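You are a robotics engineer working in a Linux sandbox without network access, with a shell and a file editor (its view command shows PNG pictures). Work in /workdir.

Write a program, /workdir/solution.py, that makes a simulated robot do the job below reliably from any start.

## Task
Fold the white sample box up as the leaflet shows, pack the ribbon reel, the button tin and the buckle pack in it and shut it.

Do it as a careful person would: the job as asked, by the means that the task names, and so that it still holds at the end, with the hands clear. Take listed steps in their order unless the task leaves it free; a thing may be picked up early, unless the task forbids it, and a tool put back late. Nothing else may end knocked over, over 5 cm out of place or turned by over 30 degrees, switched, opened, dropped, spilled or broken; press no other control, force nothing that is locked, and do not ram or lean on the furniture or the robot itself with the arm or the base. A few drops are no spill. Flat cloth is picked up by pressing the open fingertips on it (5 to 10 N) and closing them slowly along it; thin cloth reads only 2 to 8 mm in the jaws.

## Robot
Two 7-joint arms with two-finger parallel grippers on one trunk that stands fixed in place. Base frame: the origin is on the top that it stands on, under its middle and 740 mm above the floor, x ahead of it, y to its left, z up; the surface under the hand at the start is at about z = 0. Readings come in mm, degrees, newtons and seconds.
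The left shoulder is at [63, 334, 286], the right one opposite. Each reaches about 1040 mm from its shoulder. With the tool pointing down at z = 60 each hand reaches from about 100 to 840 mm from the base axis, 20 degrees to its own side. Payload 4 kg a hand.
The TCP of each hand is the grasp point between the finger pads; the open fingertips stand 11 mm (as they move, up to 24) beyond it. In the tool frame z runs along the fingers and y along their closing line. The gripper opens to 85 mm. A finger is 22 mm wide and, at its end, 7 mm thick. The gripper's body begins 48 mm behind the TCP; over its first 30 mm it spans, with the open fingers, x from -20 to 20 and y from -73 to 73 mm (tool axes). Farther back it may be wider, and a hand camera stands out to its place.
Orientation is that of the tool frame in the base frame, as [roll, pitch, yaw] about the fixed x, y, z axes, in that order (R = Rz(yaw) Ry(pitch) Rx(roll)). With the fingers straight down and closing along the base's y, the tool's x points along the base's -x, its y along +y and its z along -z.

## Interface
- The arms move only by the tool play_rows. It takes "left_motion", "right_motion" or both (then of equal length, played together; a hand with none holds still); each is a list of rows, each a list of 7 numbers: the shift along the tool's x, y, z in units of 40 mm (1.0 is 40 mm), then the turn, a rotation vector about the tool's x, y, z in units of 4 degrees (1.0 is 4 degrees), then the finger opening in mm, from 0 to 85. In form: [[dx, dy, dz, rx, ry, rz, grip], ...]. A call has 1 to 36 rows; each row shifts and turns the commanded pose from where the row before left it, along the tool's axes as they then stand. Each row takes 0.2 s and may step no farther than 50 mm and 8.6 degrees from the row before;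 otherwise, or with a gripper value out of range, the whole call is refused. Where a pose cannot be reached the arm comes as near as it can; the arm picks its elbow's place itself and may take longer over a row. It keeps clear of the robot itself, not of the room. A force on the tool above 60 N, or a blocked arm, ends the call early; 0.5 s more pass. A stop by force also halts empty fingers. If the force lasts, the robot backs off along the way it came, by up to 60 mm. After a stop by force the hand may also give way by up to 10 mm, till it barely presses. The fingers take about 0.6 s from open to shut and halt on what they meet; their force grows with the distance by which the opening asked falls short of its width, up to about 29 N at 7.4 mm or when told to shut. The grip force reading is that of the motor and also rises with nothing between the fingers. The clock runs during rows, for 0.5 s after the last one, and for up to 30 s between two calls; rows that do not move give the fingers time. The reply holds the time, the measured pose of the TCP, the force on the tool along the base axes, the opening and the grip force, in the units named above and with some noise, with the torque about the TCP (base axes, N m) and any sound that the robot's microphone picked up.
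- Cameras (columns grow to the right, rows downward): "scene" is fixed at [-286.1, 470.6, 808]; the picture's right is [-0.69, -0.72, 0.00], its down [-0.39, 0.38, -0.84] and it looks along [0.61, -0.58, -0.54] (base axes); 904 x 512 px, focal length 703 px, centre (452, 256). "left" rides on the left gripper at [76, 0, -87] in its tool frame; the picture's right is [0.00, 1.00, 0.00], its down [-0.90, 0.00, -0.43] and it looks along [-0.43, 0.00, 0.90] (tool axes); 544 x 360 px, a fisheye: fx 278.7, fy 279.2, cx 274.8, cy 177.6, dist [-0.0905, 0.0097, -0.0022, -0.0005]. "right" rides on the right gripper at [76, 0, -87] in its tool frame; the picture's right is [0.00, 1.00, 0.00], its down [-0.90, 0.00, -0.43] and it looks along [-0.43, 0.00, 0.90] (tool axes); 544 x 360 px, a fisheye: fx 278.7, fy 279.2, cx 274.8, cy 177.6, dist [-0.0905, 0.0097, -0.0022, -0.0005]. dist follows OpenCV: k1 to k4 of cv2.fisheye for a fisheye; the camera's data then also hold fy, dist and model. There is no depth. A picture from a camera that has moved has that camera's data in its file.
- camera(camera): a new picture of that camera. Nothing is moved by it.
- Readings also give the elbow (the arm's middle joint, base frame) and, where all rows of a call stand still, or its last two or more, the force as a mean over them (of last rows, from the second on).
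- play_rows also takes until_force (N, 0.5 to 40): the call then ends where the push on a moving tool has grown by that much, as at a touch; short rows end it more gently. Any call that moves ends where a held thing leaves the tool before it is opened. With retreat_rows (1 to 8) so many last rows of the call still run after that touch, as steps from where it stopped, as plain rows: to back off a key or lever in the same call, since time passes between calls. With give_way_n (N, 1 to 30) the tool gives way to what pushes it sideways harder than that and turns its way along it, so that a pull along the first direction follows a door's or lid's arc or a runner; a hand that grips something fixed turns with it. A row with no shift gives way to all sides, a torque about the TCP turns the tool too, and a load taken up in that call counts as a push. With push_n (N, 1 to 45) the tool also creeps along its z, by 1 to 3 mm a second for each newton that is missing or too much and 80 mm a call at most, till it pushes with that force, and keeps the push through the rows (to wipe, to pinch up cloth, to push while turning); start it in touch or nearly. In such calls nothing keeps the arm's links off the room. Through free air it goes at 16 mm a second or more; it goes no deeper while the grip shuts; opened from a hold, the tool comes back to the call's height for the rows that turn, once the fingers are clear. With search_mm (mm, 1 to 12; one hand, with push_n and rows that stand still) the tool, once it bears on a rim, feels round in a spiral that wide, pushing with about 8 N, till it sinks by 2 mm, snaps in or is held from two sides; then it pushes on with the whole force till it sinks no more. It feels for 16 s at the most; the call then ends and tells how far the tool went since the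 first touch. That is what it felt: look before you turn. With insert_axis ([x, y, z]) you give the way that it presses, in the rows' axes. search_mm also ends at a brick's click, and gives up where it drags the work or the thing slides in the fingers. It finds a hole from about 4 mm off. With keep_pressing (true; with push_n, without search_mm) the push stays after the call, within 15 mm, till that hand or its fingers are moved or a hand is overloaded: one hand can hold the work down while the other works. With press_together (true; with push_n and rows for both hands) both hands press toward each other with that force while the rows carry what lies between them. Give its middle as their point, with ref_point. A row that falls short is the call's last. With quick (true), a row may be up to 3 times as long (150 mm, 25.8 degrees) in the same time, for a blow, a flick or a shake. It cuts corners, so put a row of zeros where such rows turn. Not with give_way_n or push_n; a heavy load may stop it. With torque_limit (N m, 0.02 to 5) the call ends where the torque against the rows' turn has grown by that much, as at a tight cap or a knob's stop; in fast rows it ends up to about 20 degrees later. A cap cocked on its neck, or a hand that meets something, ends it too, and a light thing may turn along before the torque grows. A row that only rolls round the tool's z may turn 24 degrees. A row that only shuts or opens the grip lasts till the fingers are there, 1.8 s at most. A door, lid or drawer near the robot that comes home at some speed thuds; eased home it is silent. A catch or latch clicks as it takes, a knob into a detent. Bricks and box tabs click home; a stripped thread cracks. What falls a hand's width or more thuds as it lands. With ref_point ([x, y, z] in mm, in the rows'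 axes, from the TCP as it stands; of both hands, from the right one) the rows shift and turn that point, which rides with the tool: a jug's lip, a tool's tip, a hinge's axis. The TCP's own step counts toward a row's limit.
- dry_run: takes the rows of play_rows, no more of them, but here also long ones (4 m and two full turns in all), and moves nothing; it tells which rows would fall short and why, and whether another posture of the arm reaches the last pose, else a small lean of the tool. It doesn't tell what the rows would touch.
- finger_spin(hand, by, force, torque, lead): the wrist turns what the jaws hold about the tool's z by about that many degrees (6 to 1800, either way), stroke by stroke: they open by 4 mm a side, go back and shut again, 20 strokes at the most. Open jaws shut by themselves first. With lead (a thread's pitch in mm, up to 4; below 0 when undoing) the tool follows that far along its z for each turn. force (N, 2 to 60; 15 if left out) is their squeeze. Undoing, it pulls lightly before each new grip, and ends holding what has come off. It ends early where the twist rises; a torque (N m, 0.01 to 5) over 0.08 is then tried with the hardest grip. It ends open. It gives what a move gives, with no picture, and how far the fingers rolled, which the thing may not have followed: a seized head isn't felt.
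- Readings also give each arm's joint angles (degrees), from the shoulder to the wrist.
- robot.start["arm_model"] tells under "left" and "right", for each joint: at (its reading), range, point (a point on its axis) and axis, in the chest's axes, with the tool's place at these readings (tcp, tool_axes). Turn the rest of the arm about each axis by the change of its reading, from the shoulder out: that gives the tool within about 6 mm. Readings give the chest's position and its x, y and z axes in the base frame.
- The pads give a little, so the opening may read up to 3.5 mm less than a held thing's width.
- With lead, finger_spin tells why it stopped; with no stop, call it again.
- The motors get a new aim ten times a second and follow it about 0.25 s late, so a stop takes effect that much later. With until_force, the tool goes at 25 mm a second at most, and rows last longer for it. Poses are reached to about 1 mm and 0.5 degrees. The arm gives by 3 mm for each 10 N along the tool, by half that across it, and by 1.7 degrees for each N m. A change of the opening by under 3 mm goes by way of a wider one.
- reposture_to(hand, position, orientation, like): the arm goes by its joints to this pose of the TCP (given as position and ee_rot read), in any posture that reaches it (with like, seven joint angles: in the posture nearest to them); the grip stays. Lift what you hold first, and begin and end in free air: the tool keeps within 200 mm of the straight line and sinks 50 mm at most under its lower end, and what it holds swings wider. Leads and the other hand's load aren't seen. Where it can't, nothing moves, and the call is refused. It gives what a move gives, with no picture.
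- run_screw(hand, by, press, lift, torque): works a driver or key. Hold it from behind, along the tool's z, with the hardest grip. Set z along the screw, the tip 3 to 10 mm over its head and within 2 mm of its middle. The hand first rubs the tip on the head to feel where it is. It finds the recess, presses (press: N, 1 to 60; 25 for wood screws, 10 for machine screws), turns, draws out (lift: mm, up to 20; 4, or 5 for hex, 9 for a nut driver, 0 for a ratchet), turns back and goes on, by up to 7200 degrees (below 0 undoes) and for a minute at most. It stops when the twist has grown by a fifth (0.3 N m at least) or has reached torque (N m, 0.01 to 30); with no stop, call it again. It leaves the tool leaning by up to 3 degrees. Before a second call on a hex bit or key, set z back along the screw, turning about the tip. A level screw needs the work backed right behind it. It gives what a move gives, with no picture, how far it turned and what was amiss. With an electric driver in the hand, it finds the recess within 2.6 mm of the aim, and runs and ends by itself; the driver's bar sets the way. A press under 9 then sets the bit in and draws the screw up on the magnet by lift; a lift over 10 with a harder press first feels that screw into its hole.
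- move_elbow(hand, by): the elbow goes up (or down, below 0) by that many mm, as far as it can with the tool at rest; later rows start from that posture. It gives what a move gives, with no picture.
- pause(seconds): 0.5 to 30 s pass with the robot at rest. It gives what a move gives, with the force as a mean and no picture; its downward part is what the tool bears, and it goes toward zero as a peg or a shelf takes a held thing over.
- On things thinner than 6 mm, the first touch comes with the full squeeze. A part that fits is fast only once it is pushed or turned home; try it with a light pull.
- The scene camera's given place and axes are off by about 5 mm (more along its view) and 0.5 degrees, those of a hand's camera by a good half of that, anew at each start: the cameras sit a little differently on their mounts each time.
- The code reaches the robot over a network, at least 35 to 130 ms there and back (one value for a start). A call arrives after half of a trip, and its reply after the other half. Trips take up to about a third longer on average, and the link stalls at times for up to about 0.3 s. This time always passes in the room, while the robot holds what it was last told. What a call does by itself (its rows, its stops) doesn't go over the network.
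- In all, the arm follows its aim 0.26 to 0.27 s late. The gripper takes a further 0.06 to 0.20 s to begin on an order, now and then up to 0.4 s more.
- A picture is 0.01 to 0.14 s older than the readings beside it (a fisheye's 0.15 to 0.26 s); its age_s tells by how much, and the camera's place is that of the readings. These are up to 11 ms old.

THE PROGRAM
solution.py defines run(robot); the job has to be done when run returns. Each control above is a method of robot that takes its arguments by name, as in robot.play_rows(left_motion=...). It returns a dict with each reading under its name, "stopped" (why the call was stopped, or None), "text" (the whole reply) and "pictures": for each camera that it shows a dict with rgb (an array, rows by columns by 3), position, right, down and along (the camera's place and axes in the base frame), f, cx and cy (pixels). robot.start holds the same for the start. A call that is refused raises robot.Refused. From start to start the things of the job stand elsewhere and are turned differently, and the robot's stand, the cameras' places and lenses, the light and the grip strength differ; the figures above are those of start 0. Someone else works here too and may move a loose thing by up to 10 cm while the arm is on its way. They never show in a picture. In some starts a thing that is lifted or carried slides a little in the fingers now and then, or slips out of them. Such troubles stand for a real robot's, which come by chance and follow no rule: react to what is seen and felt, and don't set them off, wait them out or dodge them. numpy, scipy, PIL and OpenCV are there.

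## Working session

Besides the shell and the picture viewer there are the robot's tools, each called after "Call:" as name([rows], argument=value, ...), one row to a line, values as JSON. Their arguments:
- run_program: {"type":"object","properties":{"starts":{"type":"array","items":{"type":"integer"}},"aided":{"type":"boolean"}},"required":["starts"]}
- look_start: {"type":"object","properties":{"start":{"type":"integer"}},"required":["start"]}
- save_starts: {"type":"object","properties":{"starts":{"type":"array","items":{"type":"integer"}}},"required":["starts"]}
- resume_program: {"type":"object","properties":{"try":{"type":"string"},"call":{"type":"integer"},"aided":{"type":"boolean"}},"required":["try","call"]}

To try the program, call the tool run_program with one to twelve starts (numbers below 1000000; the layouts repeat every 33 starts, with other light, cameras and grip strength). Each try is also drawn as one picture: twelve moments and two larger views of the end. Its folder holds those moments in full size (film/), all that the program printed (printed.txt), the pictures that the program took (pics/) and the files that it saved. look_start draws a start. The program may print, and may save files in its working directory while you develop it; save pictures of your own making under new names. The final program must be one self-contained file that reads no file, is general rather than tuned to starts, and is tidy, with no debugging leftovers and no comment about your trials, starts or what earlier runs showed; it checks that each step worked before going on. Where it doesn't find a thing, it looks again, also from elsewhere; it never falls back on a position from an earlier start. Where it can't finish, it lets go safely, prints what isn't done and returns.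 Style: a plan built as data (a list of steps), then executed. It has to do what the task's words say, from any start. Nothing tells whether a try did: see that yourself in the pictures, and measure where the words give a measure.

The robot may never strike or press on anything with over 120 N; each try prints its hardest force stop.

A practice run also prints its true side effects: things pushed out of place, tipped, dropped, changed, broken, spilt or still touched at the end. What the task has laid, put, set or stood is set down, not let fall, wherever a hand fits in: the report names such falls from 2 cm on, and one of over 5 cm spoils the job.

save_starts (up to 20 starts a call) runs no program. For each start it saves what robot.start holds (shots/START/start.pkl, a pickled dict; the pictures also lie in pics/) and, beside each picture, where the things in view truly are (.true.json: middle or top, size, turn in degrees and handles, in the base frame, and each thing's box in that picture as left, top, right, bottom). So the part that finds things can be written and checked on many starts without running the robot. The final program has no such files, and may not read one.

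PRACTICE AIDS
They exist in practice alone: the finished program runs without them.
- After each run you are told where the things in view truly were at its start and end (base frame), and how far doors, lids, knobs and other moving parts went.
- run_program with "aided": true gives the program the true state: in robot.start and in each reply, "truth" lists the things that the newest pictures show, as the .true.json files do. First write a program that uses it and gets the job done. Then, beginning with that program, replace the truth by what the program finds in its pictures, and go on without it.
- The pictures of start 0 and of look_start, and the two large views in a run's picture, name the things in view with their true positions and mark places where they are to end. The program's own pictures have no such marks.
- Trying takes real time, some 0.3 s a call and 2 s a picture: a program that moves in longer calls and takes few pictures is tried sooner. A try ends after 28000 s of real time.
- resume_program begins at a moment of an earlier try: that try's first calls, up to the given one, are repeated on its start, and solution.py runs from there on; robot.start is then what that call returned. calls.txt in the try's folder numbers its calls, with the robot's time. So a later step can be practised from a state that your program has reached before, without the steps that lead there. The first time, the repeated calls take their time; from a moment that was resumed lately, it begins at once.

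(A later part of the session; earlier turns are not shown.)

Call:
run_program(starts=[334,338,340,344,346,348,351,353,355,361])

```text
start 334: the program ran to its end; ended at 780 s after 537 calls; force stops 0; side effects: none; picture: runs/105_start334/film.png
truly, at the start (base frame, mm): white sample box middle [331.0, 439.0, 2.0], turned 144.0 degrees; ribbon reel middle [553.0, 717.0, 19.0], turned -131.0 degrees; white sample box inside top [330.0, 438.0, 3.0], turned 144.0 degrees; button tin middle [618.0, 661.0, 18.0], turned -131.0 degrees; buckle pack middle [692.0, 597.0, 18.0], turned -131.0 degrees; white sample box left side middle [430.0, 367.0, 2.0], turned to 0.0 degrees (shut 90.0, open 0.0); sample box leaflet middle [545.0, 176.0, 133.0], turned -145.0 degrees; white sample box left front ear middle [496.0, 458.0, 2.0], turned to -0.0 degrees (shut 90.0, open 0.0); white sample box front wall middle [398.0, 530.0, 2.0], turned to -0.0 degrees (shut 90.0, open 0.0); white sample box wall top middle [415.0, 553.0, 2.0], turned to -0.0 degrees (shut 90.0, open 0.0); white sample box inner wall middle [431.0, 576.0, 2.0], turned to -0.0 degrees (shut 90.0, open 0.0); white sample box left back ear middle [364.0, 277.0, 2.0], turned to 0.0 degrees (shut 90.0, open 0.0); white sample box back wall middle [265.0, 348.0, 2.0], turned to -0.0 degrees (shut 90.0, open 0.0); white sample box left lid wing middle [290.0, 193.0, 2.0], turned to 0.0 degrees (shut 90.0, open 0.0); white sample box right side middle [233.0, 511.0, 2.0], turned to 0.0 degrees (shut 90.0, open 0.0); white sample box right front ear middle [299.0, 602.0, 2.0], turned to -0.0 degrees (shut 90.0, open 0.0)
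truly, at the end (base frame, mm): white sample box back wall middle [314.0, 369.0, 27.0], turned to 87.7 degrees (shut 90.0, open 0.0); white sample box lid middle [279.0, 296.0, 49.0], turned to 94.6 degrees (shut 90.0, open 0.0); white sample box left side middle [189.0, 332.0, 27.0], turned to 90.4 degrees (shut 90.0, open 0.0); white sample box right lid wing middle [359.0, 255.0, 29.0], turned to 96.2 degrees (shut 90.0, open 0.0); white sample box wall top middle [240.0, 215.0, 52.0], turned to 92.9 degrees (shut 90.0, open 0.0); white sample box right side middle [363.0, 248.0, 27.0], turned to 90.4 degrees (shut 90.0, open 0.0); sample box leaflet middle [545.0, 176.0, 133.0], turned -145.0 degrees; white sample box front wall middle [238.0, 212.0, 27.0], turned to 89.5 degrees (shut 90.0, open 0.0); white sample box inner wall middle [242.0, 218.0, 27.0], turned to 86.3 degrees (shut 90.0, open 0.0); white sample box lid flap middle [244.0, 222.0, 25.0], turned to 85.1 degrees (shut 90.0, open 0.0)
truly, parts that move: white sample box left side turns from 90 (shut) to 0 (open) degrees: 0 at the start, 0 to 158.6 on the way, 90.4 at the end; white sample box left front ear turns from 90 (shut) to 0 (open) degrees: -0 at the start, -70.7 to 147.6 on the way, 89.6 at the end; white sample box front wall turns from 90 (shut) to 0 (open) degrees: -0 at the start, -0 to 91.6 on the way, 89.5 at the end; white sample box wall top turns from 90 (shut) to 0 (open) degrees: -0 at the start, -0 to 97.6 on the way, 92.9 at the end; white sample box inner wall turns from 90 (shut) to 0 (open) degrees: -0 at the start, -1.6 to 109.2 on the way, 86.3 at the end; white sample box left back ear turns from 90 (shut) to 0 (open) degrees: 0 at the start, -70.7 to 154.9 on the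 way, 89.5 at the end; white sample box back wall turns from 90 (shut) to 0 (open) degrees: -0 at the start, -0.2 to 90.5 on the way, 87.7 at the end; white sample box left lid wing turns from 90 (shut) to 0 (open) degrees: 0 at the start, 0 to 167.3 on the way, 97.4 at the end
The box is folded, packed and shut.

start 338: the program ran to its end; ended at 854 s after 603 calls; force stops 0; side effects: none; picture: runs/105_start338/film.png
truly, at the start (base frame, mm): white sample box middle [313.0, 459.0, 2.0], turned 122.0 degrees; ribbon reel middle [497.0, 667.0, 19.0], turned -140.0 degrees; white sample box inside top [311.0, 458.0, 3.0], turned 122.0 degrees; button tin middle [551.0, 602.0, 18.0], turned -140.0 degrees; buckle pack middle [615.0, 527.0, 18.0], turned -140.0 degrees; sample box leaflet middle [487.0, 147.0, 133.0], turned -140.0 degrees; white sample box right front ear middle [344.0, 622.0, 2.0], turned to -0.0 degrees (shut 90.0, open 0.0); white sample box inner wall middle [457.0, 548.0, 2.0], turned to -0.0 degrees (shut 90.0, open 0.0); white sample box wall top middle [433.0, 533.0, 2.0], turned to -0.0 degrees (shut 90.0, open 0.0); white sample box front wall middle [408.0, 518.0, 2.0], turned to -0.0 degrees (shut 90.0, open 0.0); trimmings board middle [558.0, 594.0, 5.0], turned -140.0 degrees; white sample box right side middle [249.0, 563.0, 2.0], turned to -0.0 degrees (shut 90.0, open 0.0); white sample box left front ear middle [472.0, 414.0, 2.0], turned to -0.0 degrees (shut 90.0, open 0.0); white sample box left side middle [377.0, 355.0, 2.0], turned to 0.0 degrees (shut 90.0, open 0.0); white sample box right back ear middle [154.0, 504.0, 2.0], turned to 0.0 degrees (shut 90.0, open 0.0); white sample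 box left back ear middle [282.0, 297.0, 2.0], turned to 0.0 degrees (shut 90.0, open 0.0)
truly, at the end (base frame, mm): sample box leaflet middle [487.0, 147.0, 133.0], turned -140.0 degrees; white sample box back wall middle [317.0, 353.0, 27.0], turned to 87.7 degrees (shut 90.0, open 0.0); white sample box wall top middle [212.0, 218.0, 52.0], turned to 92.4 degrees (shut 90.0, open 0.0); white sample box right side middle [340.0, 225.0, 27.0], turned to 90.4 degrees (shut 90.0, open 0.0); white sample box right lid wing middle [338.0, 232.0, 29.0], turned to 94.6 degrees (shut 90.0, open 0.0); white sample box lid middle [268.0, 289.0, 49.0], turned to 94.6 degrees (shut 90.0, open 0.0); white sample box inner wall middle [215.0, 221.0, 27.0], turned to 86.8 degrees (shut 90.0, open 0.0); white sample box front wall middle [210.0, 215.0, 27.0], turned to 89.5 degrees (shut 90.0, open 0.0); white sample box lid flap middle [218.0, 224.0, 25.0], turned to 85.1 degrees (shut 90.0, open 0.0); white sample box left lid wing middle [196.0, 342.0, 29.0], turned to 97.6 degrees (shut 90.0, open 0.0); white sample box left side middle [188.0, 343.0, 27.0], turned to 90.4 degrees (shut 90.0, open 0.0); trimmings board middle [558.0, 594.0, 5.0], turned -140.0 degrees
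truly, parts that move: white sample box right front ear turns from 90 (shut) to 0 (open) degrees: -0 at the start, -76.4 to 142.6 on the way, 89.6 at the end; white sample box inner wall turns from 90 (shut) to 0 (open) degrees: -0 at the start, -1.6 to 108.6 on the way, 86.8 at the end; white sample box wall top turns from 90 (shut) to 0 (open) degrees: -0 at the start, -0 to 97.9 on the way, 92.4 at the end; white sample box front wall turns from 90 (shut) to 0 (open) degrees: -0 at the start, -0.1 to 91.4 on the way, 89.5 at the end; white sample box right side turns from 90 (shut) to 0 (open) degrees: -0 at the start, -0 to 160.3 on the way, 90.4 at the end; white sample box left front ear turns from 90 (shut) to 0 (open) degrees: -0 at the start, -70.7 to 149.5 on the way, 89.6 at the end; white sample box left side turns from 90 (shut) to 0 (open) degrees: 0 at the start, 0 to 158.6 on the way, 90.4 at the end; white sample box right back ear turns from 90 (shut) to 0 (open) degrees: 0 at the start, -76.4 to 156.3 on the way, 89.5 at the end
The box is folded, packed and shut.

start 340: the program ran to its end; ended at 896 s after 638 calls; force stops 0; side effects: none; picture: runs/105_start340/film.png
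truly, at the start (base frame, mm): white sample box middle [124.0, 124.0, 2.0], turned 118.0 degrees; ribbon reel middle [327.0, 296.0, 19.0], turned 23.0 degrees; white sample box inside top [122.0, 124.0, 3.0], turned 118.0 degrees; button tin middle [294.0, 375.0, 18.0], turned 23.0 degrees; buckle pack middle [255.0, 465.0, 18.0], turned 23.0 degrees; sample box leaflet middle [380.0, -97.0, 133.0], turned -147.0 degrees; white sample box left front ear middle [280.0, 69.0, 2.0], turned to -0.0 degrees (shut 90.0, open 0.0); trimmings board middle [290.0, 384.0, 5.0], turned 23.0 degrees; white sample box inner wall middle [274.0, 204.0, 2.0], turned to -0.0 degrees (shut 90.0, open 0.0); white sample box wall top middle [248.0, 190.0, 2.0], turned to -0.0 degrees (shut 90.0, open 0.0); white sample box front wall middle [223.0, 177.0, 2.0], turned to -0.0 degrees (shut 90.0, open 0.0); white sample box left side middle [181.0, 16.0, 2.0], turned to 0.0 degrees (shut 90.0, open 0.0); teal t-shirt middle [659.0, 195.0, 36.0]; white sample box right front ear middle [166.0, 285.0, 2.0], turned to -0.0 degrees (shut 90.0, open 0.0); sample basket middle [651.0, 198.0, 30.0], turned -135.0 degrees; white sample box left back ear middle [82.0, -36.0, 2.0], turned to 0.0 degrees (shut 90.0, open 0.0)
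truly, at the end (base frame, mm): white sample box wall top middle [61.0, -170.0, 52.0], turned to 91.8 degrees (shut 90.0, open 0.0); white sample box front wall middle [65.0, -170.0, 27.0], turned to 89.5 degrees (shut 90.0, open 0.0); white sample box inner wall middle [58.0, -170.0, 27.0], turned to 87.4 degrees (shut 90.0, open 0.0); white sample box right side middle [-19.0, -71.0, 27.0], turned to 90.4 degrees (shut 90.0, open 0.0); white sample box right lid wing middle [-24.0, -78.0, 29.0], turned to 99.0 degrees (shut 90.0, open 0.0); white sample box lid flap middle [53.0, -170.0, 25.0], turned to 85.1 degrees (shut 90.0, open 0.0); white sample box lid middle [-29.0, -167.0, 49.0], turned to 94.6 degrees (shut 90.0, open 0.0); sample box leaflet middle [380.0, -97.0, 133.0], turned -147.0 degrees; white sample box back wall middle [-110.0, -165.0, 27.0], turned to 87.7 degrees (shut 90.0, open 0.0); white sample box left side middle [-25.0, -264.0, 27.0], turned to 90.0 degrees (shut 90.0, open 0.0)
truly, parts that move: white sample box left front ear turns from 90 (shut) to 0 (open) degrees: -0 at the start, -75.3 to 142.5 on the way, 89.6 at the end; white sample box inner wall turns from 90 (shut) to 0 (open) degrees: -0 at the start, -1.6 to 108.2 on the way, 87.4 at the end; white sample box wall top turns from 90 (shut) to 0 (open) degrees: -0 at the start, -0 to 95.5 on the way, 91.8 at the end; white sample box front wall turns from 90 (shut) to 0 (open) degrees: -0 at the start, -0 to 92.1 on the way, 89.5 at the end; white sample box left side turns from 90 (shut) to 0 (open) degrees: 0 at the start, 0 to 160 on the way, 90 at the end; white sample box right front ear turns from 90 (shut) to 0 (open) degrees: -0 at the start, -72.1 to 145 on the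 way, 89.6 at the end; white sample box left back ear turns from 90 (shut) to 0 (open) degrees: 0 at the start, -75.2 to 153.8 on the way, 89.5 at the end; white sample box back wall turns from 90 (shut) to 0 (open) degrees: -0 at the start, -0.4 to 90.6 on the way, 87.7 at the end
The box is folded, packed and shut.

start 344: the program ran to its end; ended at 1213 s after 794 calls; force stops 0; side effects: none; picture: runs/105_start344/film.png
truly, at the start (base frame, mm): white sample box middle [40.0, -162.0, 2.0], turned 5.0 degrees; ribbon reel middle [202.0, -506.0, 19.0], turned 158.0 degrees; white sample box inside top [40.0, -161.0, 3.0], turned 5.0 degrees; button tin middle [170.0, -585.0, 18.0], turned 158.0 degrees; buckle pack middle [133.0, -676.0, 18.0], turned 158.0 degrees; white sample box right back ear middle [152.0, -40.0, 2.0], turned to 0.0 degrees (shut 90.0, open 0.0); white sample box right side middle [162.0, -152.0, 2.0], turned to 0.0 degrees (shut 90.0, open 0.0); trimmings board middle [166.0, -594.0, 5.0], turned 158.0 degrees; white sample box right lid wing middle [132.0, 69.0, 2.0], turned to 0.0 degrees (shut 90.0, open 0.0); white sample box right front ear middle [172.0, -264.0, 2.0], turned to -0.0 degrees (shut 90.0, open 0.0); white sample box back wall middle [30.0, -50.0, 2.0], turned to -0.0 degrees (shut 90.0, open 0.0)
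truly, at the end (base frame, mm): white sample box right side middle [7.0, 58.0, 27.0], turned to 90.2 degrees (shut 90.0, open 0.0); white sample box lid middle [27.0, 152.0, 49.0], turned to 94.6 degrees (shut 90.0, open 0.0); white sample box back wall middle [107.0, 142.0, 27.0], turned to 87.7 degrees (shut 90.0, open 0.0); white sample box wall top middle [-63.0, 164.0, 52.0], turned to 91.5 degrees (shut 90.0, open 0.0); white sample box lid flap middle [-54.0, 163.0, 25.0], turned to 85.1 degrees (shut 90.0, open 0.0); white sample box inner wall middle [-59.0, 164.0, 27.0], turned to 87.7 degrees (shut 90.0, open 0.0); white sample box front wall middle [-66.0, 165.0, 27.0], turned to 89.4 degrees (shut 90.0, open 0.0); white sample box left side middle [33.0, 249.0, 27.0], turned to 89.8 degrees (shut 90.0, open 0.0)
truly, parts that move: white sample box right back ear turns from 90 (shut) to 0 (open) degrees: 0 at the start, -76.1 to 155.8 on the way, 89.5 at the end; white sample box right side turns from 90 (shut) to 0 (open) degrees: 0 at the start, 0 to 160.3 on the way, 90.2 at the end; white sample box right lid wing turns from 90 (shut) to 0 (open) degrees: 0 at the start, 0 to 167.5 on the way, 97.5 at the end; white sample box right front ear turns from 90 (shut) to 0 (open) degrees: -0 at the start, -76.1 to 151 on the way, 89.6 at the end; white sample box back wall turns from 90 (shut) to 0 (open) degrees: -0 at the start, -0.9 to 90.5 on the way, 87.7 at the end; white sample box front wall turns from 90 (shut) to 0 (open) degrees: -0 at the start, -0 to 90.8 on the way, 89.4 at the end; white sample box wall top turns from 90 (shut) to 0 (open) degrees: -0 at the start, -0 to 97.5 on the way, 91.5 at the end; white sample box left side turns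 from 90 (shut) to 0 (open) degrees: 0 at the start, 0 to 160.3 on the way, 89.8 at the end
The box is folded, packed and shut.

start 346: the program ran to its end; ended at 1092 s after 736 calls; force stops 0; side effects: none; picture: runs/105_start346/film.png
truly, at the start (base frame, mm): white sample box middle [106.0, 165.0, 2.0], turned -10.0 degrees; ribbon reel middle [234.0, -118.0, 19.0], turned 99.0 degrees; white sample box inside top [107.0, 167.0, 3.0], turned -10.0 degrees; button tin middle [150.0, -132.0, 18.0], turned 99.0 degrees; buckle pack middle [53.0, -147.0, 18.0], turned 99.0 degrees; white sample box right front ear middle [207.0, 34.0, 2.0], turned to -0.0 degrees (shut 90.0, open 0.0); white sample box right back ear middle [246.0, 254.0, 2.0], turned to 0.0 degrees (shut 90.0, open 0.0); white sample box right lid wing middle [255.0, 365.0, 2.0], turned to 0.0 degrees (shut 90.0, open 0.0); trimmings board middle [140.0, -133.0, 5.0], turned 99.0 degrees; white sample box right side middle [227.0, 144.0, 2.0], turned to 0.0 degrees (shut 90.0, open 0.0)
truly, at the end (base frame, mm): white sample box middle [254.0, 265.0, 2.0], turned 19.0 degrees; white sample box wall top middle [281.0, 186.0, 52.0], turned to 91.2 degrees (shut 90.0, open 0.0); white sample box front wall middle [282.0, 183.0, 27.0], turned to 89.4 degrees (shut 90.0, open 0.0); white sample box inner wall middle [280.0, 190.0, 27.0], turned to 88.0 degrees (shut 90.0, open 0.0); white sample box lid middle [252.0, 272.0, 49.0], turned to 94.6 degrees (shut 90.0, open 0.0); white sample box left side middle [163.0, 234.0, 27.0], turned to 90.8 degrees (shut 90.0, open 0.0); white sample box right lid wing middle [338.0, 298.0, 29.0], turned to 97.1 degrees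 (shut 90.0, open 0.0); white sample box right side middle [346.0, 296.0, 27.0], turned to 89.8 degrees (shut 90.0, open 0.0); white sample box right back ear middle [292.0, 366.0, 27.0], turned to 89.5 degrees (shut 90.0, open 0.0); trimmings board middle [140.0, -133.0, 5.0], turned 99.0 degrees; white sample box back wall middle [226.0, 348.0, 27.0], turned to 87.7 degrees (shut 90.0, open 0.0)
truly, parts that move: white sample box right front ear turns from 90 (shut) to 0 (open) degrees: -0 at the start, -75.2 to 149.9 on the way, 89.6 at the end; white sample box right back ear turns from 90 (shut) to 0 (open) degrees: 0 at the start, -75.1 to 154.2 on the way, 89.5 at the end; white sample box right lid wing turns from 90 (shut) to 0 (open) degrees: 0 at the start, 0 to 167.5 on the way, 97.1 at the end; white sample box right side turns from 90 (shut) to 0 (open) degrees: 0 at the start, 0 to 160 on the way, 89.8 at the end; white sample box front wall turns from 90 (shut) to 0 (open) degrees: -0 at the start, -0.1 to 90.7 on the way, 89.4 at the end; white sample box wall top turns from 90 (shut) to 0 (open) degrees: -0 at the start, -0 to 96.6 on the way, 91.2 at the end; white sample box inner wall turns from 90 (shut) to 0 (open) degrees: -0 at the start, -1.6 to 108.8 on the way, 88 at the end; white sample box back wall turns from 90 (shut) to 0 (open) degrees: -0 at the start, -0.4 to 90.5 on the way, 87.7 at the end
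The box is folded, packed and shut.

start 348: the program ran to its end; ended at 995 s after 692 calls; force stops 0; side effects: none; picture: runs/105_start348/film.png
truly, at the start (base frame, mm): white sample box middle [198.0, -115.0, 2.0], turned -179.0 degrees; ribbon reel middle [88.0, 169.0, 19.0], turned -100.0 degrees; white sample box inside top [198.0, -116.0, 3.0], turned -179.0 degrees; button tin middle [172.0, 155.0, 18.0], turned -100.0 degrees; buckle pack middle [268.0, 138.0, 18.0], turned -100.0 degrees; sample box leaflet middle [472.0, -141.0, 133.0], turned -97.0 degrees; teal t-shirt middle [527.0, 304.0, 36.0]; sample basket middle [520.0, 300.0, 30.0], turned -90.0 degrees; white sample box left side middle [321.0, -112.0, 2.0], turned to 0.0 degrees (shut 90.0, open 0.0); white sample box left back ear middle [323.0, -224.0, 2.0], turned to 0.0 degrees (shut 90.0, open 0.0); white sample box left front ear middle [318.0, 0.0, 2.0], turned to -0.0 degrees (shut 90.0, open 0.0); white sample box left lid wing middle [315.0, -335.0, 2.0], turned to 0.0 degrees (shut 90.0, open 0.0); white sample box back wall middle [201.0, -227.0, 2.0], turned to -0.0 degrees (shut 90.0, open 0.0); white sample box front wall middle [196.0, -2.0, 2.0], turned to -0.0 degrees (shut 90.0, open 0.0); white sample box wall top middle [195.0, 26.0, 2.0], turned to -0.0 degrees (shut 90.0, open 0.0); trimmings board middle [181.0, 153.0, 5.0], turned -100.0 degrees
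truly, at the end (base frame, mm): white sample box middle [220.0, -283.0, 2.0], turned -162.0 degrees; white sample box back wall middle [247.0, -366.0, 27.0], turned to 87.7 degrees (shut 90.0, open 0.0); white sample box lid middle [222.0, -290.0, 49.0], turned to 94.6 degrees (shut 90.0, open 0.0); white sample box left side middle [312.0, -254.0, 27.0], turned to 90.2 degrees (shut 90.0, open 0.0); sample box leaflet middle [472.0, -141.0, 133.0], turned -97.0 degrees; white sample box wall top middle [195.0, -203.0, 53.0], turned to 89.1 degrees (shut 90.0, open 0.0); white sample box lid flap middle [197.0, -211.0, 25.0], turned to 85.1 degrees (shut 90.0, open 0.0); white sample box inner wall middle [196.0, -207.0, 28.0], turned to 90.1 degrees (shut 90.0, open 0.0); white sample box right side middle [128.0, -312.0, 27.0], turned to 89.8 degrees (shut 90.0, open 0.0); white sample box front wall middle [194.0, -200.0, 27.0], turned to 89.4 degrees (shut 90.0, open 0.0); trimmings board middle [181.0, 153.0, 5.0], turned -100.0 degrees
truly, parts that move: white sample box left side turns from 90 (shut) to 0 (open) degrees: 0 at the start, 0 to 159.2 on the way, 90.2 at the end; white sample box left back ear turns from 90 (shut) to 0 (open) degrees: 0 at the start, -72.6 to 156.4 on the way, 89.5 at the end; white sample box left front ear turns from 90 (shut) to 0 (open) degrees: -0 at the start, -72.7 to 144.6 on the way, 89.6 at the end; white sample box left lid wing turns from 90 (shut) to 0 (open) degrees: 0 at the start, 0 to 166.8 on the way, 97.1 at the end; white sample box back wall turns from 90 (shut) to 0 (open) degrees: -0 at the start, -1 to 90.5 on the way, 87.7 at the end; white sample box front wall turns from 90 (shut) to 0 (open) degrees: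 -0 at the start, -0.1 to 90.6 on the way, 89.4 at the end; white sample box wall top turns from 90 (shut) to 0 (open) degrees: -0 at the start, -0 to 97.6 on the way, 89.1 at the end; white sample box inner wall turns from 90 (shut) to 0 (open) degrees: -0 at the start, -1.6 to 109.3 on the way, 90.1 at the end
The box is folded, packed and shut.

start 351: the program ran to its end; ended at 741 s after 512 calls; force stops 0; side effects: none; picture: runs/105_start351/film.png
truly, at the start (base frame, mm): white sample box middle [439.0, -273.0, 2.0], turned 64.0 degrees; ribbon reel middle [765.0, -409.0, 19.0], turned 139.0 degrees; white sample box inside top [438.0, -272.0, 3.0], turned 64.0 degrees; button tin middle [709.0, -473.0, 18.0], turned 139.0 degrees; buckle pack middle [646.0, -548.0, 18.0], turned 139.0 degrees; sample box leaflet middle [265.0, -572.0, 133.0], turned 117.0 degrees; white sample box right back ear middle [391.0, -115.0, 2.0], turned to 0.0 degrees (shut 90.0, open 0.0); white sample box right side middle [492.0, -163.0, 2.0], turned to 0.0 degrees (shut 90.0, open 0.0); white sample box left front ear middle [488.0, -432.0, 2.0], turned to -0.0 degrees (shut 90.0, open 0.0); white sample box right lid wing middle [287.0, -76.0, 2.0], turned to 0.0 degrees (shut 90.0, open 0.0); white sample box back wall middle [338.0, -225.0, 2.0], turned to -0.0 degrees (shut 90.0, open 0.0); white sample box right front ear middle [593.0, -212.0, 2.0], turned to -0.0 degrees (shut 90.0, open 0.0); white sample box left side middle [387.0, -383.0, 2.0], turned to 0.0 degrees (shut 90.0, open 0.0); white sample box lid middle [241.0, -179.0, 2.0], turned to 0.0 degrees (shut 90.0, open 0.0); white sample box front wall middle [541.0,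 -322.0, 2.0], turned to -0.0 degrees (shut 90.0, open 0.0); trimmings board middle [703.0, -481.0, 5.0], turned 139.0 degrees
truly, at the end (base frame, mm): white sample box wall top middle [413.0, -91.0, 52.0], turned to 93.0 degrees (shut 90.0, open 0.0); white sample box right lid wing middle [356.0, -204.0, 29.0], turned to 96.6 degrees (shut 90.0, open 0.0); white sample box right side middle [348.0, -201.0, 27.0], turned to 89.9 degrees (shut 90.0, open 0.0); white sample box lid middle [442.0, -177.0, 49.0], turned to 94.6 degrees (shut 90.0, open 0.0); white sample box back wall middle [467.0, -254.0, 27.0], turned to 87.7 degrees (shut 90.0, open 0.0); white sample box front wall middle [412.0, -88.0, 27.0], turned to 89.5 degrees (shut 90.0, open 0.0); white sample box inner wall middle [414.0, -95.0, 27.0], turned to 86.2 degrees (shut 90.0, open 0.0); white sample box left lid wing middle [525.0, -146.0, 29.0], turned to 98.3 degrees (shut 90.0, open 0.0); white sample box left side middle [531.0, -140.0, 27.0], turned to 89.9 degrees (shut 90.0, open 0.0); sample box leaflet middle [265.0, -572.0, 133.0], turned 117.0 degrees
truly, parts that move: white sample box right back ear turns from 90 (shut) to 0 (open) degrees: 0 at the start, -75.5 to 158.8 on the way, 89.5 at the end; white sample box right side turns from 90 (shut) to 0 (open) degrees: 0 at the start, 0 to 160 on the way, 89.9 at the end; white sample box left front ear turns from 90 (shut) to 0 (open) degrees: -0 at the start, -76.5 to 144.2 on the way, 89.6 at the end; white sample box right lid wing turns from 90 (shut) to 0 (open) degrees: 0 at the start, 0 to 165.8 on the way, 96.6 at the end; white sample box back wall turns from 90 (shut) to 0 (open) degrees: -0 at the start, -0.4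 to 90.6 on the way, 87.7 at the end; white sample box right front ear turns from 90 (shut) to 0 (open) degrees: -0 at the start, -75.6 to 147.9 on the way, 89.6 at the end; white sample box left side turns from 90 (shut) to 0 (open) degrees: 0 at the start, 0 to 160.3 on the way, 89.9 at the end; white sample box lid turns from 90 (shut) to 0 (open) degrees: 0 at the start, -1.7 to 94.6 on the way, 94.6 at the end
The box is folded, packed and shut.

start 353: the program ran to its end; ended at 897 s after 591 calls; force stops 0; side effects: none; picture: runs/105_start353/film.png
truly, at the start (base frame, mm): white sample box middle [242.0, 109.0, 2.0], turned 16.0 degrees; ribbon reel middle [250.0, -190.0, 19.0], turned 87.0 degrees; white sample box inside top [242.0, 110.0, 3.0], turned 16.0 degrees; button tin middle [165.0, -185.0, 18.0], turned 87.0 degrees; buckle pack middle [67.0, -179.0, 18.0], turned 87.0 degrees; white sample box right front ear middle [391.0, 35.0, 2.0], turned to -0.0 degrees (shut 90.0, open 0.0); white sample box right side middle [360.0, 143.0, 2.0], turned to 0.0 degrees (shut 90.0, open 0.0); white sample box front wall middle [274.0, 1.0, 2.0], turned to -0.0 degrees (shut 90.0, open 0.0); white sample box wall top middle [282.0, -27.0, 2.0], turned to -0.0 degrees (shut 90.0, open 0.0); white sample box inner wall middle [290.0, -54.0, 2.0], turned to -0.0 degrees (shut 90.0, open 0.0); white sample box right back ear middle [328.0, 250.0, 2.0], turned to 0.0 degrees (shut 90.0, open 0.0); white sample box back wall middle [211.0, 217.0, 2.0], turned to -0.0 degrees (shut 90.0, open 0.0); white sample box left front ear middle [156.0, -33.0, 2.0], turned to -0.0 degrees (shut 90.0, open 0.0); white sample box left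 side middle [125.0, 75.0, 2.0], turned to 0.0 degrees (shut 90.0, open 0.0); white sample box right lid wing middle [288.0, 354.0, 2.0], turned to 0.0 degrees (shut 90.0, open 0.0); trimmings board middle [155.0, -184.0, 5.0], turned 87.0 degrees
truly, at the end (base frame, mm): white sample box wall top middle [142.0, 99.0, 53.0], turned to 90.4 degrees (shut 90.0, open 0.0); white sample box lid middle [227.0, 67.0, 49.0], turned to 94.6 degrees (shut 90.0, open 0.0); white sample box left lid wing middle [256.0, 152.0, 29.0], turned to 97.6 degrees (shut 90.0, open 0.0); white sample box right side middle [187.0, -20.0, 27.0], turned to 89.9 degrees (shut 90.0, open 0.0); white sample box right lid wing middle [193.0, -15.0, 29.0], turned to 97.1 degrees (shut 90.0, open 0.0); white sample box back wall middle [303.0, 39.0, 27.0], turned to 87.7 degrees (shut 90.0, open 0.0); white sample box left side middle [255.0, 160.0, 27.0], turned to 90.0 degrees (shut 90.0, open 0.0); white sample box front wall middle [139.0, 101.0, 27.0], turned to 89.4 degrees (shut 90.0, open 0.0); white sample box inner wall middle [146.0, 98.0, 27.0], turned to 88.8 degrees (shut 90.0, open 0.0); white sample box lid flap middle [150.0, 96.0, 25.0], turned to 85.1 degrees (shut 90.0, open 0.0); trimmings board middle [155.0, -184.0, 5.0], turned 87.0 degrees
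truly, parts that move: white sample box right front ear turns from 90 (shut) to 0 (open) degrees: -0 at the start, -72.7 to 147.9 on the way, 89.6 at the end; white sample box right side turns from 90 (shut) to 0 (open) degrees: 0 at the start, 0 to 159.2 on the way, 89.9 at the end; white sample box front wall turns from 90 (shut) to 0 (open) degrees: -0 at the start, -0.1 to 90.6 on the way, 89.4 at the end; white sample box wall top turns from 90 (shut) to 0 (open) degrees: -0 at the start, -0 to 96.9 on the way, 90.4 at the end; white sample box inner wall turns from 90 (shut) to 0 (open) degrees: -0 at the start, -0.3 to 109.1 on the way, 88.8 at the end; white sample box right back ear turns from 90 (shut) to 0 (open) degrees: 0 at the start, -72.6 to 156 on the way, 89.5 at the end; white sample box back wall turns from 90 (shut) to 0 (open) degrees: -0 at the start, -1.2 to 90.5 on the way, 87.7 at the end; white sample box left front ear turns from 90 (shut) to 0 (open) degrees: -0 at the start, -77 to 149.2 on the way, 89.6 at the end
The box is folded, packed and shut.

start 355: the program ran to its end; ended at 816 s after 581 calls; force stops 0; side effects: none; picture: runs/105_start355/film.png
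truly, at the start (base frame, mm): white sample box middle [504.0, -284.0, 2.0], turned 29.0 degrees; ribbon reel middle [742.0, -441.0, 19.0], turned 125.0 degrees; white sample box inside top [503.0, -283.0, 3.0], turned 29.0 degrees; button tin middle [673.0, -490.0, 18.0], turned 125.0 degrees; buckle pack middle [593.0, -547.0, 18.0], turned 125.0 degrees; sample box leaflet middle [249.0, -569.0, 133.0], turned 148.0 degrees; white sample box right lid wing middle [493.0, -36.0, 2.0], turned to 0.0 degrees (shut 90.0, open 0.0); white sample box lid middle [397.0, -93.0, 2.0], turned to 0.0 degrees (shut 90.0, open 0.0); white sample box left front ear middle [452.0, -442.0, 2.0], turned to -0.0 degrees (shut 90.0, open 0.0); white sample box back wall middle [449.0, -186.0, 2.0], turned to -0.0 degrees (shut 90.0, open 0.0); white sample box right back ear middle [556.0, -127.0, 2.0], turned to 0.0 degrees (shut 90.0, open 0.0); white sample box lid flap middle [347.0, -3.0, 2.0], turned to 0.0 degrees (shut 90.0, open 0.0); white sample box inner wall middle [587.0, -433.0, 2.0], turned to -0.0 degrees (shut 90.0, open 0.0); white sample box wall top middle [573.0, -408.0, 2.0], turned to -0.0 degrees (shut 90.0, open 0.0); white sample box front wall middle [559.0, -383.0, 2.0], turned to -0.0 degrees (shut 90.0, open 0.0); white sample box left lid wing middle [298.0, -144.0, 2.0], turned to 0.0 degrees (shut 90.0, open 0.0)
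truly, at the end (base frame, mm): white sample box middle [510.0, -161.0, 2.0], turned 58.0 degrees; white sample box back wall middle [436.0, -114.0, 27.0], turned to 87.7 degrees (shut 90.0, open 0.0); white sample box lid middle [504.0, -157.0, 49.0], turned to 94.6 degrees (shut 90.0, open 0.0); white sample box right lid wing middle [554.0, -83.0, 29.0], turned to 97.2 degrees (shut 90.0, open 0.0); white sample box right side middle [562.0, -79.0, 27.0], turned to 89.9 degrees (shut 90.0, open 0.0); white sample box left side middle [459.0, -242.0, 27.0], turned to 90.0 degrees (shut 90.0, open 0.0); white sample box wall top middle [581.0, -205.0, 53.0], turned to 85.3 degrees (shut 90.0, open 0.0); white sample box lid flap middle [574.0, -201.0, 25.0], turned to 85.1 degrees (shut 90.0, open 0.0); white sample box inner wall middle [578.0, -203.0, 28.0], turned to 93.9 degrees (shut 90.0, open 0.0); white sample box front wall middle [584.0, -207.0, 27.0], turned to 89.5 degrees (shut 90.0, open 0.0); trimmings board middle [664.0, -496.0, 5.0], turned 125.0 degrees
truly, parts that move: white sample box right lid wing turns from 90 (shut) to 0 (open) degrees: 0 at the start, 0 to 166.9 on the way, 97.2 at the end; white sample box lid turns from 90 (shut) to 0 (open) degrees: 0 at the start, -1.1 to 94.6 on the way, 94.6 at the end; white sample box left front ear turns from 90 (shut) to 0 (open) degrees: -0 at the start, -75.2 to 148.2 on the way, 89.6 at the end; white sample box back wall turns from 90 (shut) to 0 (open) degrees: -0 at the start, -0.2 to 90.6 on the way, 87.7 at the end; white sample box right back ear turns from 90 (shut) to 0 (open) degrees: 0 at the start, -70 to 154.4 on the way, 89.5 at the end; white sample box lid flap turns from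 90 (shut) to 0 (open) degrees: 0 at the start, 0 to 111.8 on the way, 85.1 at the end; white sample box inner wall turns from 90 (shut) to 0 (open) degrees: -0 at the start, -1.6 to 109.4 on the way, 93.9 at the end; white sample box wall top turns from 90 (shut) to 0 (open) degrees: -0 at the start, -0 to 96.9 on the way, 85.3 at the end
The box is folded, packed and shut.

start 361: the program ran to its end; ended at 1164 s after 785 calls; force stops 0; side effects: none; picture: runs/105_start361/film.png
truly, at the start (base frame, mm): white sample box middle [111.0, 131.0, 2.0], turned 128.0 degrees; ribbon reel middle [461.0, 431.0, 19.0], turned 110.0 degrees; white sample box inside top [110.0, 130.0, 3.0], turned 128.0 degrees; button tin middle [381.0, 402.0, 18.0], turned 110.0 degrees; buckle pack middle [289.0, 368.0, 18.0], turned 110.0 degrees; sample box leaflet middle [339.0, -110.0, 133.0], turned -130.0 degrees; white sample box left front ear middle [275.0, 105.0, 2.0], turned to -0.0 degrees (shut 90.0, open 0.0); white sample box left side middle [187.0, 35.0, 2.0], turned to 0.0 degrees (shut 90.0, open 0.0); white sample box wall top middle [222.0, 219.0, 2.0], turned to -0.0 degrees (shut 90.0, open 0.0); trimmings board middle [372.0, 398.0, 5.0], turned 110.0 degrees; white sample box inner wall middle [244.0, 236.0, 2.0], turned to -0.0 degrees (shut 90.0, open 0.0); white sample box front wall middle [199.0, 201.0, 2.0], turned to -0.0 degrees (shut 90.0, open 0.0); white sample box left back ear middle [99.0, -34.0, 2.0], turned to 0.0 degrees (shut 90.0, open 0.0); teal t-shirt middle [659.0, 195.0, 36.0]; sample basket middle [651.0, 198.0, 30.0], turned -135.0 degrees; white sample box back wall middle [23.0, 61.0, 2.0], turned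 to -0.0 degrees (shut 90.0, open 0.0)
truly, at the end (base frame, mm): white sample box middle [-40.0, -159.0, 2.0], turned 72.0 degrees; white sample box back wall middle [-123.0, -132.0, 27.0], turned to 87.7 degrees (shut 90.0, open 0.0); white sample box lid middle [-46.0, -157.0, 49.0], turned to 94.6 degrees (shut 90.0, open 0.0); white sample box left lid wing middle [-72.0, -243.0, 29.0], turned to 98.2 degrees (shut 90.0, open 0.0); white sample box left side middle [-70.0, -251.0, 27.0], turned to 90.0 degrees (shut 90.0, open 0.0); white sample box right side middle [-10.0, -67.0, 27.0], turned to 89.7 degrees (shut 90.0, open 0.0); white sample box wall top middle [40.0, -185.0, 53.0], turned to 89.2 degrees (shut 90.0, open 0.0); sample box leaflet middle [339.0, -110.0, 133.0], turned -130.0 degrees; white sample box inner wall middle [36.0, -184.0, 28.0], turned to 90.0 degrees (shut 90.0, open 0.0); white sample box front wall middle [43.0, -186.0, 27.0], turned to 89.4 degrees (shut 90.0, open 0.0)
truly, parts that move: white sample box left front ear turns from 90 (shut) to 0 (open) degrees: -0 at the start, -72.2 to 147.9 on the way, 89.6 at the end; white sample box left side turns from 90 (shut) to 0 (open) degrees: 0 at the start, 0 to 159 on the way, 90 at the end; white sample box wall top turns from 90 (shut) to 0 (open) degrees: -0 at the start, -0 to 97 on the way, 89.2 at the end; white sample box inner wall turns from 90 (shut) to 0 (open) degrees: -0 at the start, -1.6 to 109.4 on the way, 90 at the end; white sample box front wall turns from 90 (shut) to 0 (open) degrees: -0 at the start, -0.1 to 90.7 on the way, 89.4 at the end; white sample box left back ear turns from 90 (shut) to 0 (open) degrees: 0 at the start, -72.1 to 154 on the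 way, 89.5 at the end; white sample box back wall turns from 90 (shut) to 0 (open) degrees: -0 at the start, -0.5 to 90.5 on the way, 87.7 at the end; white sample box right front ear turns from 90 (shut) to 0 (open) degrees: -0 at the start, -72.5 to 140.7 on the way, 89.6 at the end
The box is folded, packed and shut.
```

View /workdir/tmp/col.png

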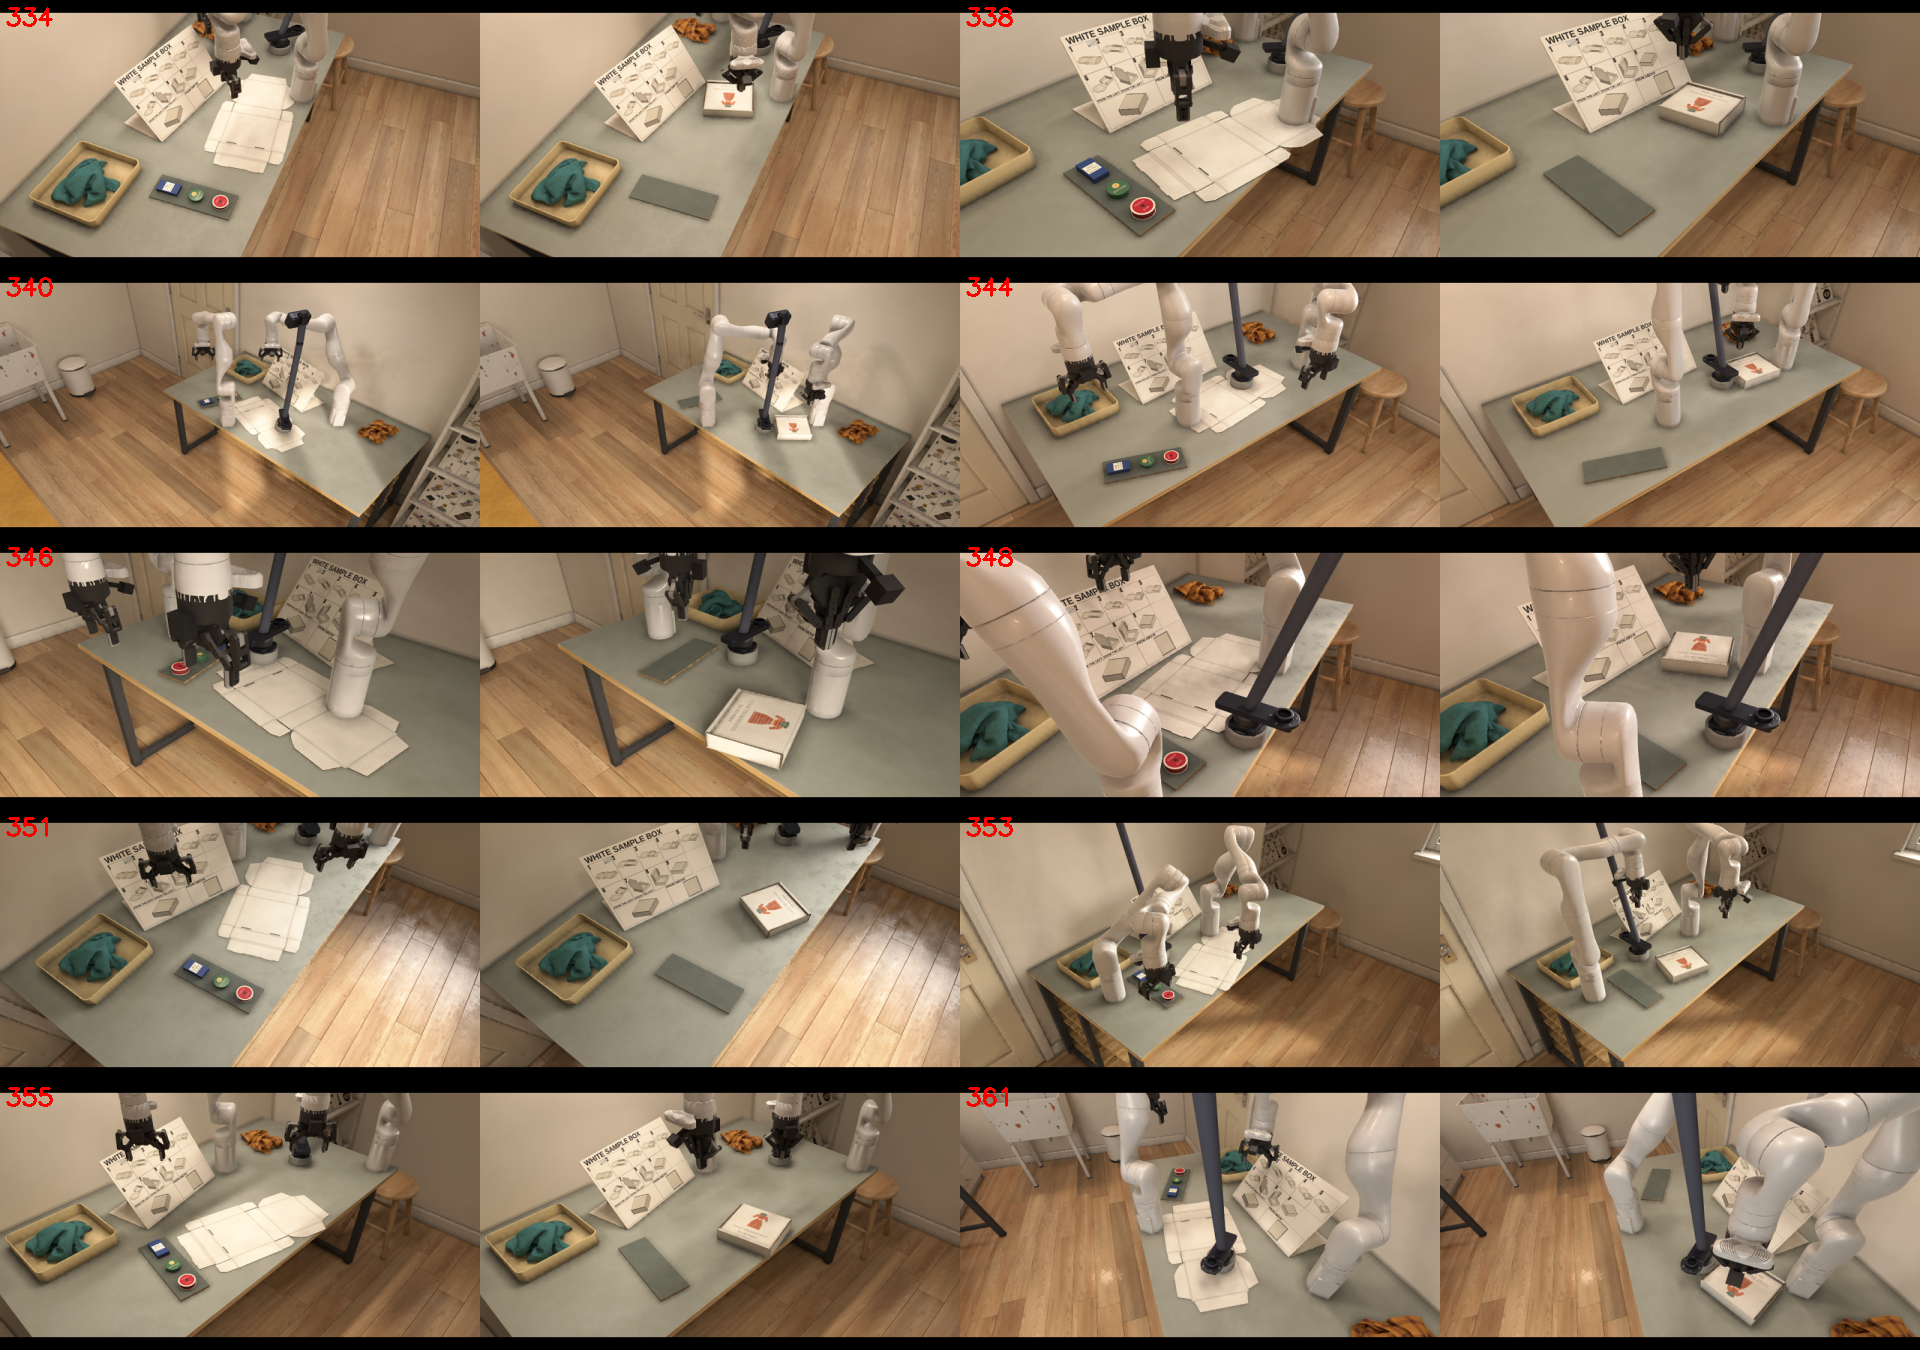

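```bash
cd /workdir; cat > tmp/inside.py <<'EOF'
import cv2,glob,numpy as np
tiles=[]
for d in sorted(glob.glob('/workdir/runs/105_start*')):
    fs=sorted([f for f in glob.glob(d+'/pics/*.png') if 'scene' not in f],key=lambda f:int(f.split('/')[-1].split('_')[0]))[-30:]
    pick=None
    for f in fs:
        h,s,v=cv2.cvtColor(cv2.imread(f),cv2.COLOR_BGR2HSV).transpose(2,0,1).astype(int)
        n=[(((h<5)|(h>172))&(s>150)&(v>70)).sum(),((h>38)&(h<80)&(s>60)&(v>40)).sum(),((h>103)&(h<130)&(s>80)&(v>30)).sum()]
        if min(n)>120: pick=f
    im=cv2.resize(cv2.imread(pick or fs[-8]),(408,270)); cv2.putText(im,d.split('start')[-1],(5,25),0,0.8,(0,0,255),2); tiles.append(im)
while len(tiles)%4: tiles.append(tiles[0]*0)
cv2.imwrite('/workdir/tmp/col.png',np.vstack([np.hstack(tiles[i:i+4]) for i in range(0,len(tiles),4)]))
EOF
python3 tmp/inside.py
```

```text
(no output)
```

View /workdir/tmp/col.png

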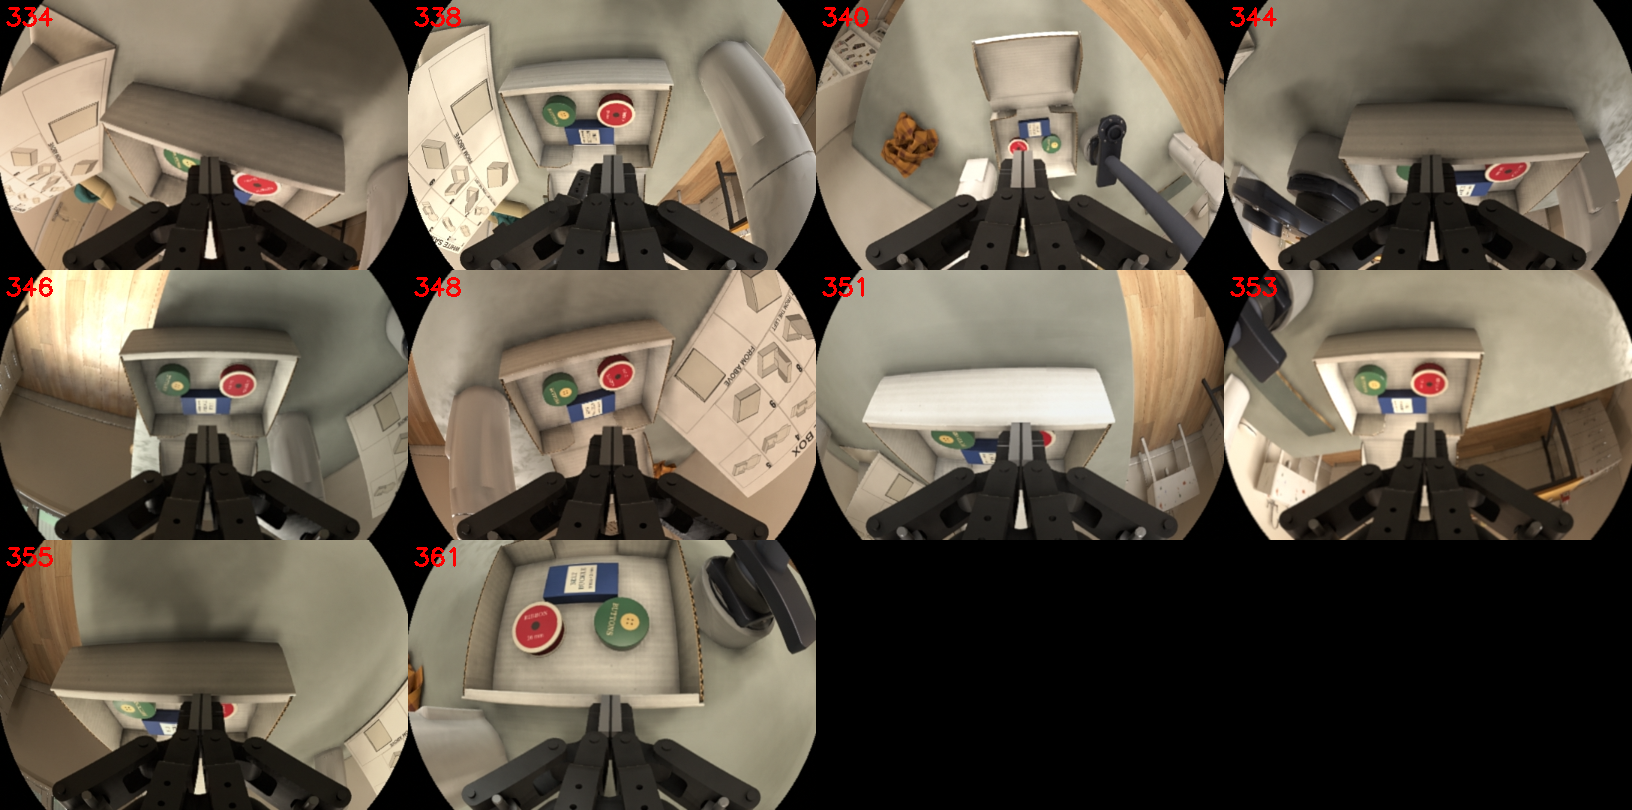

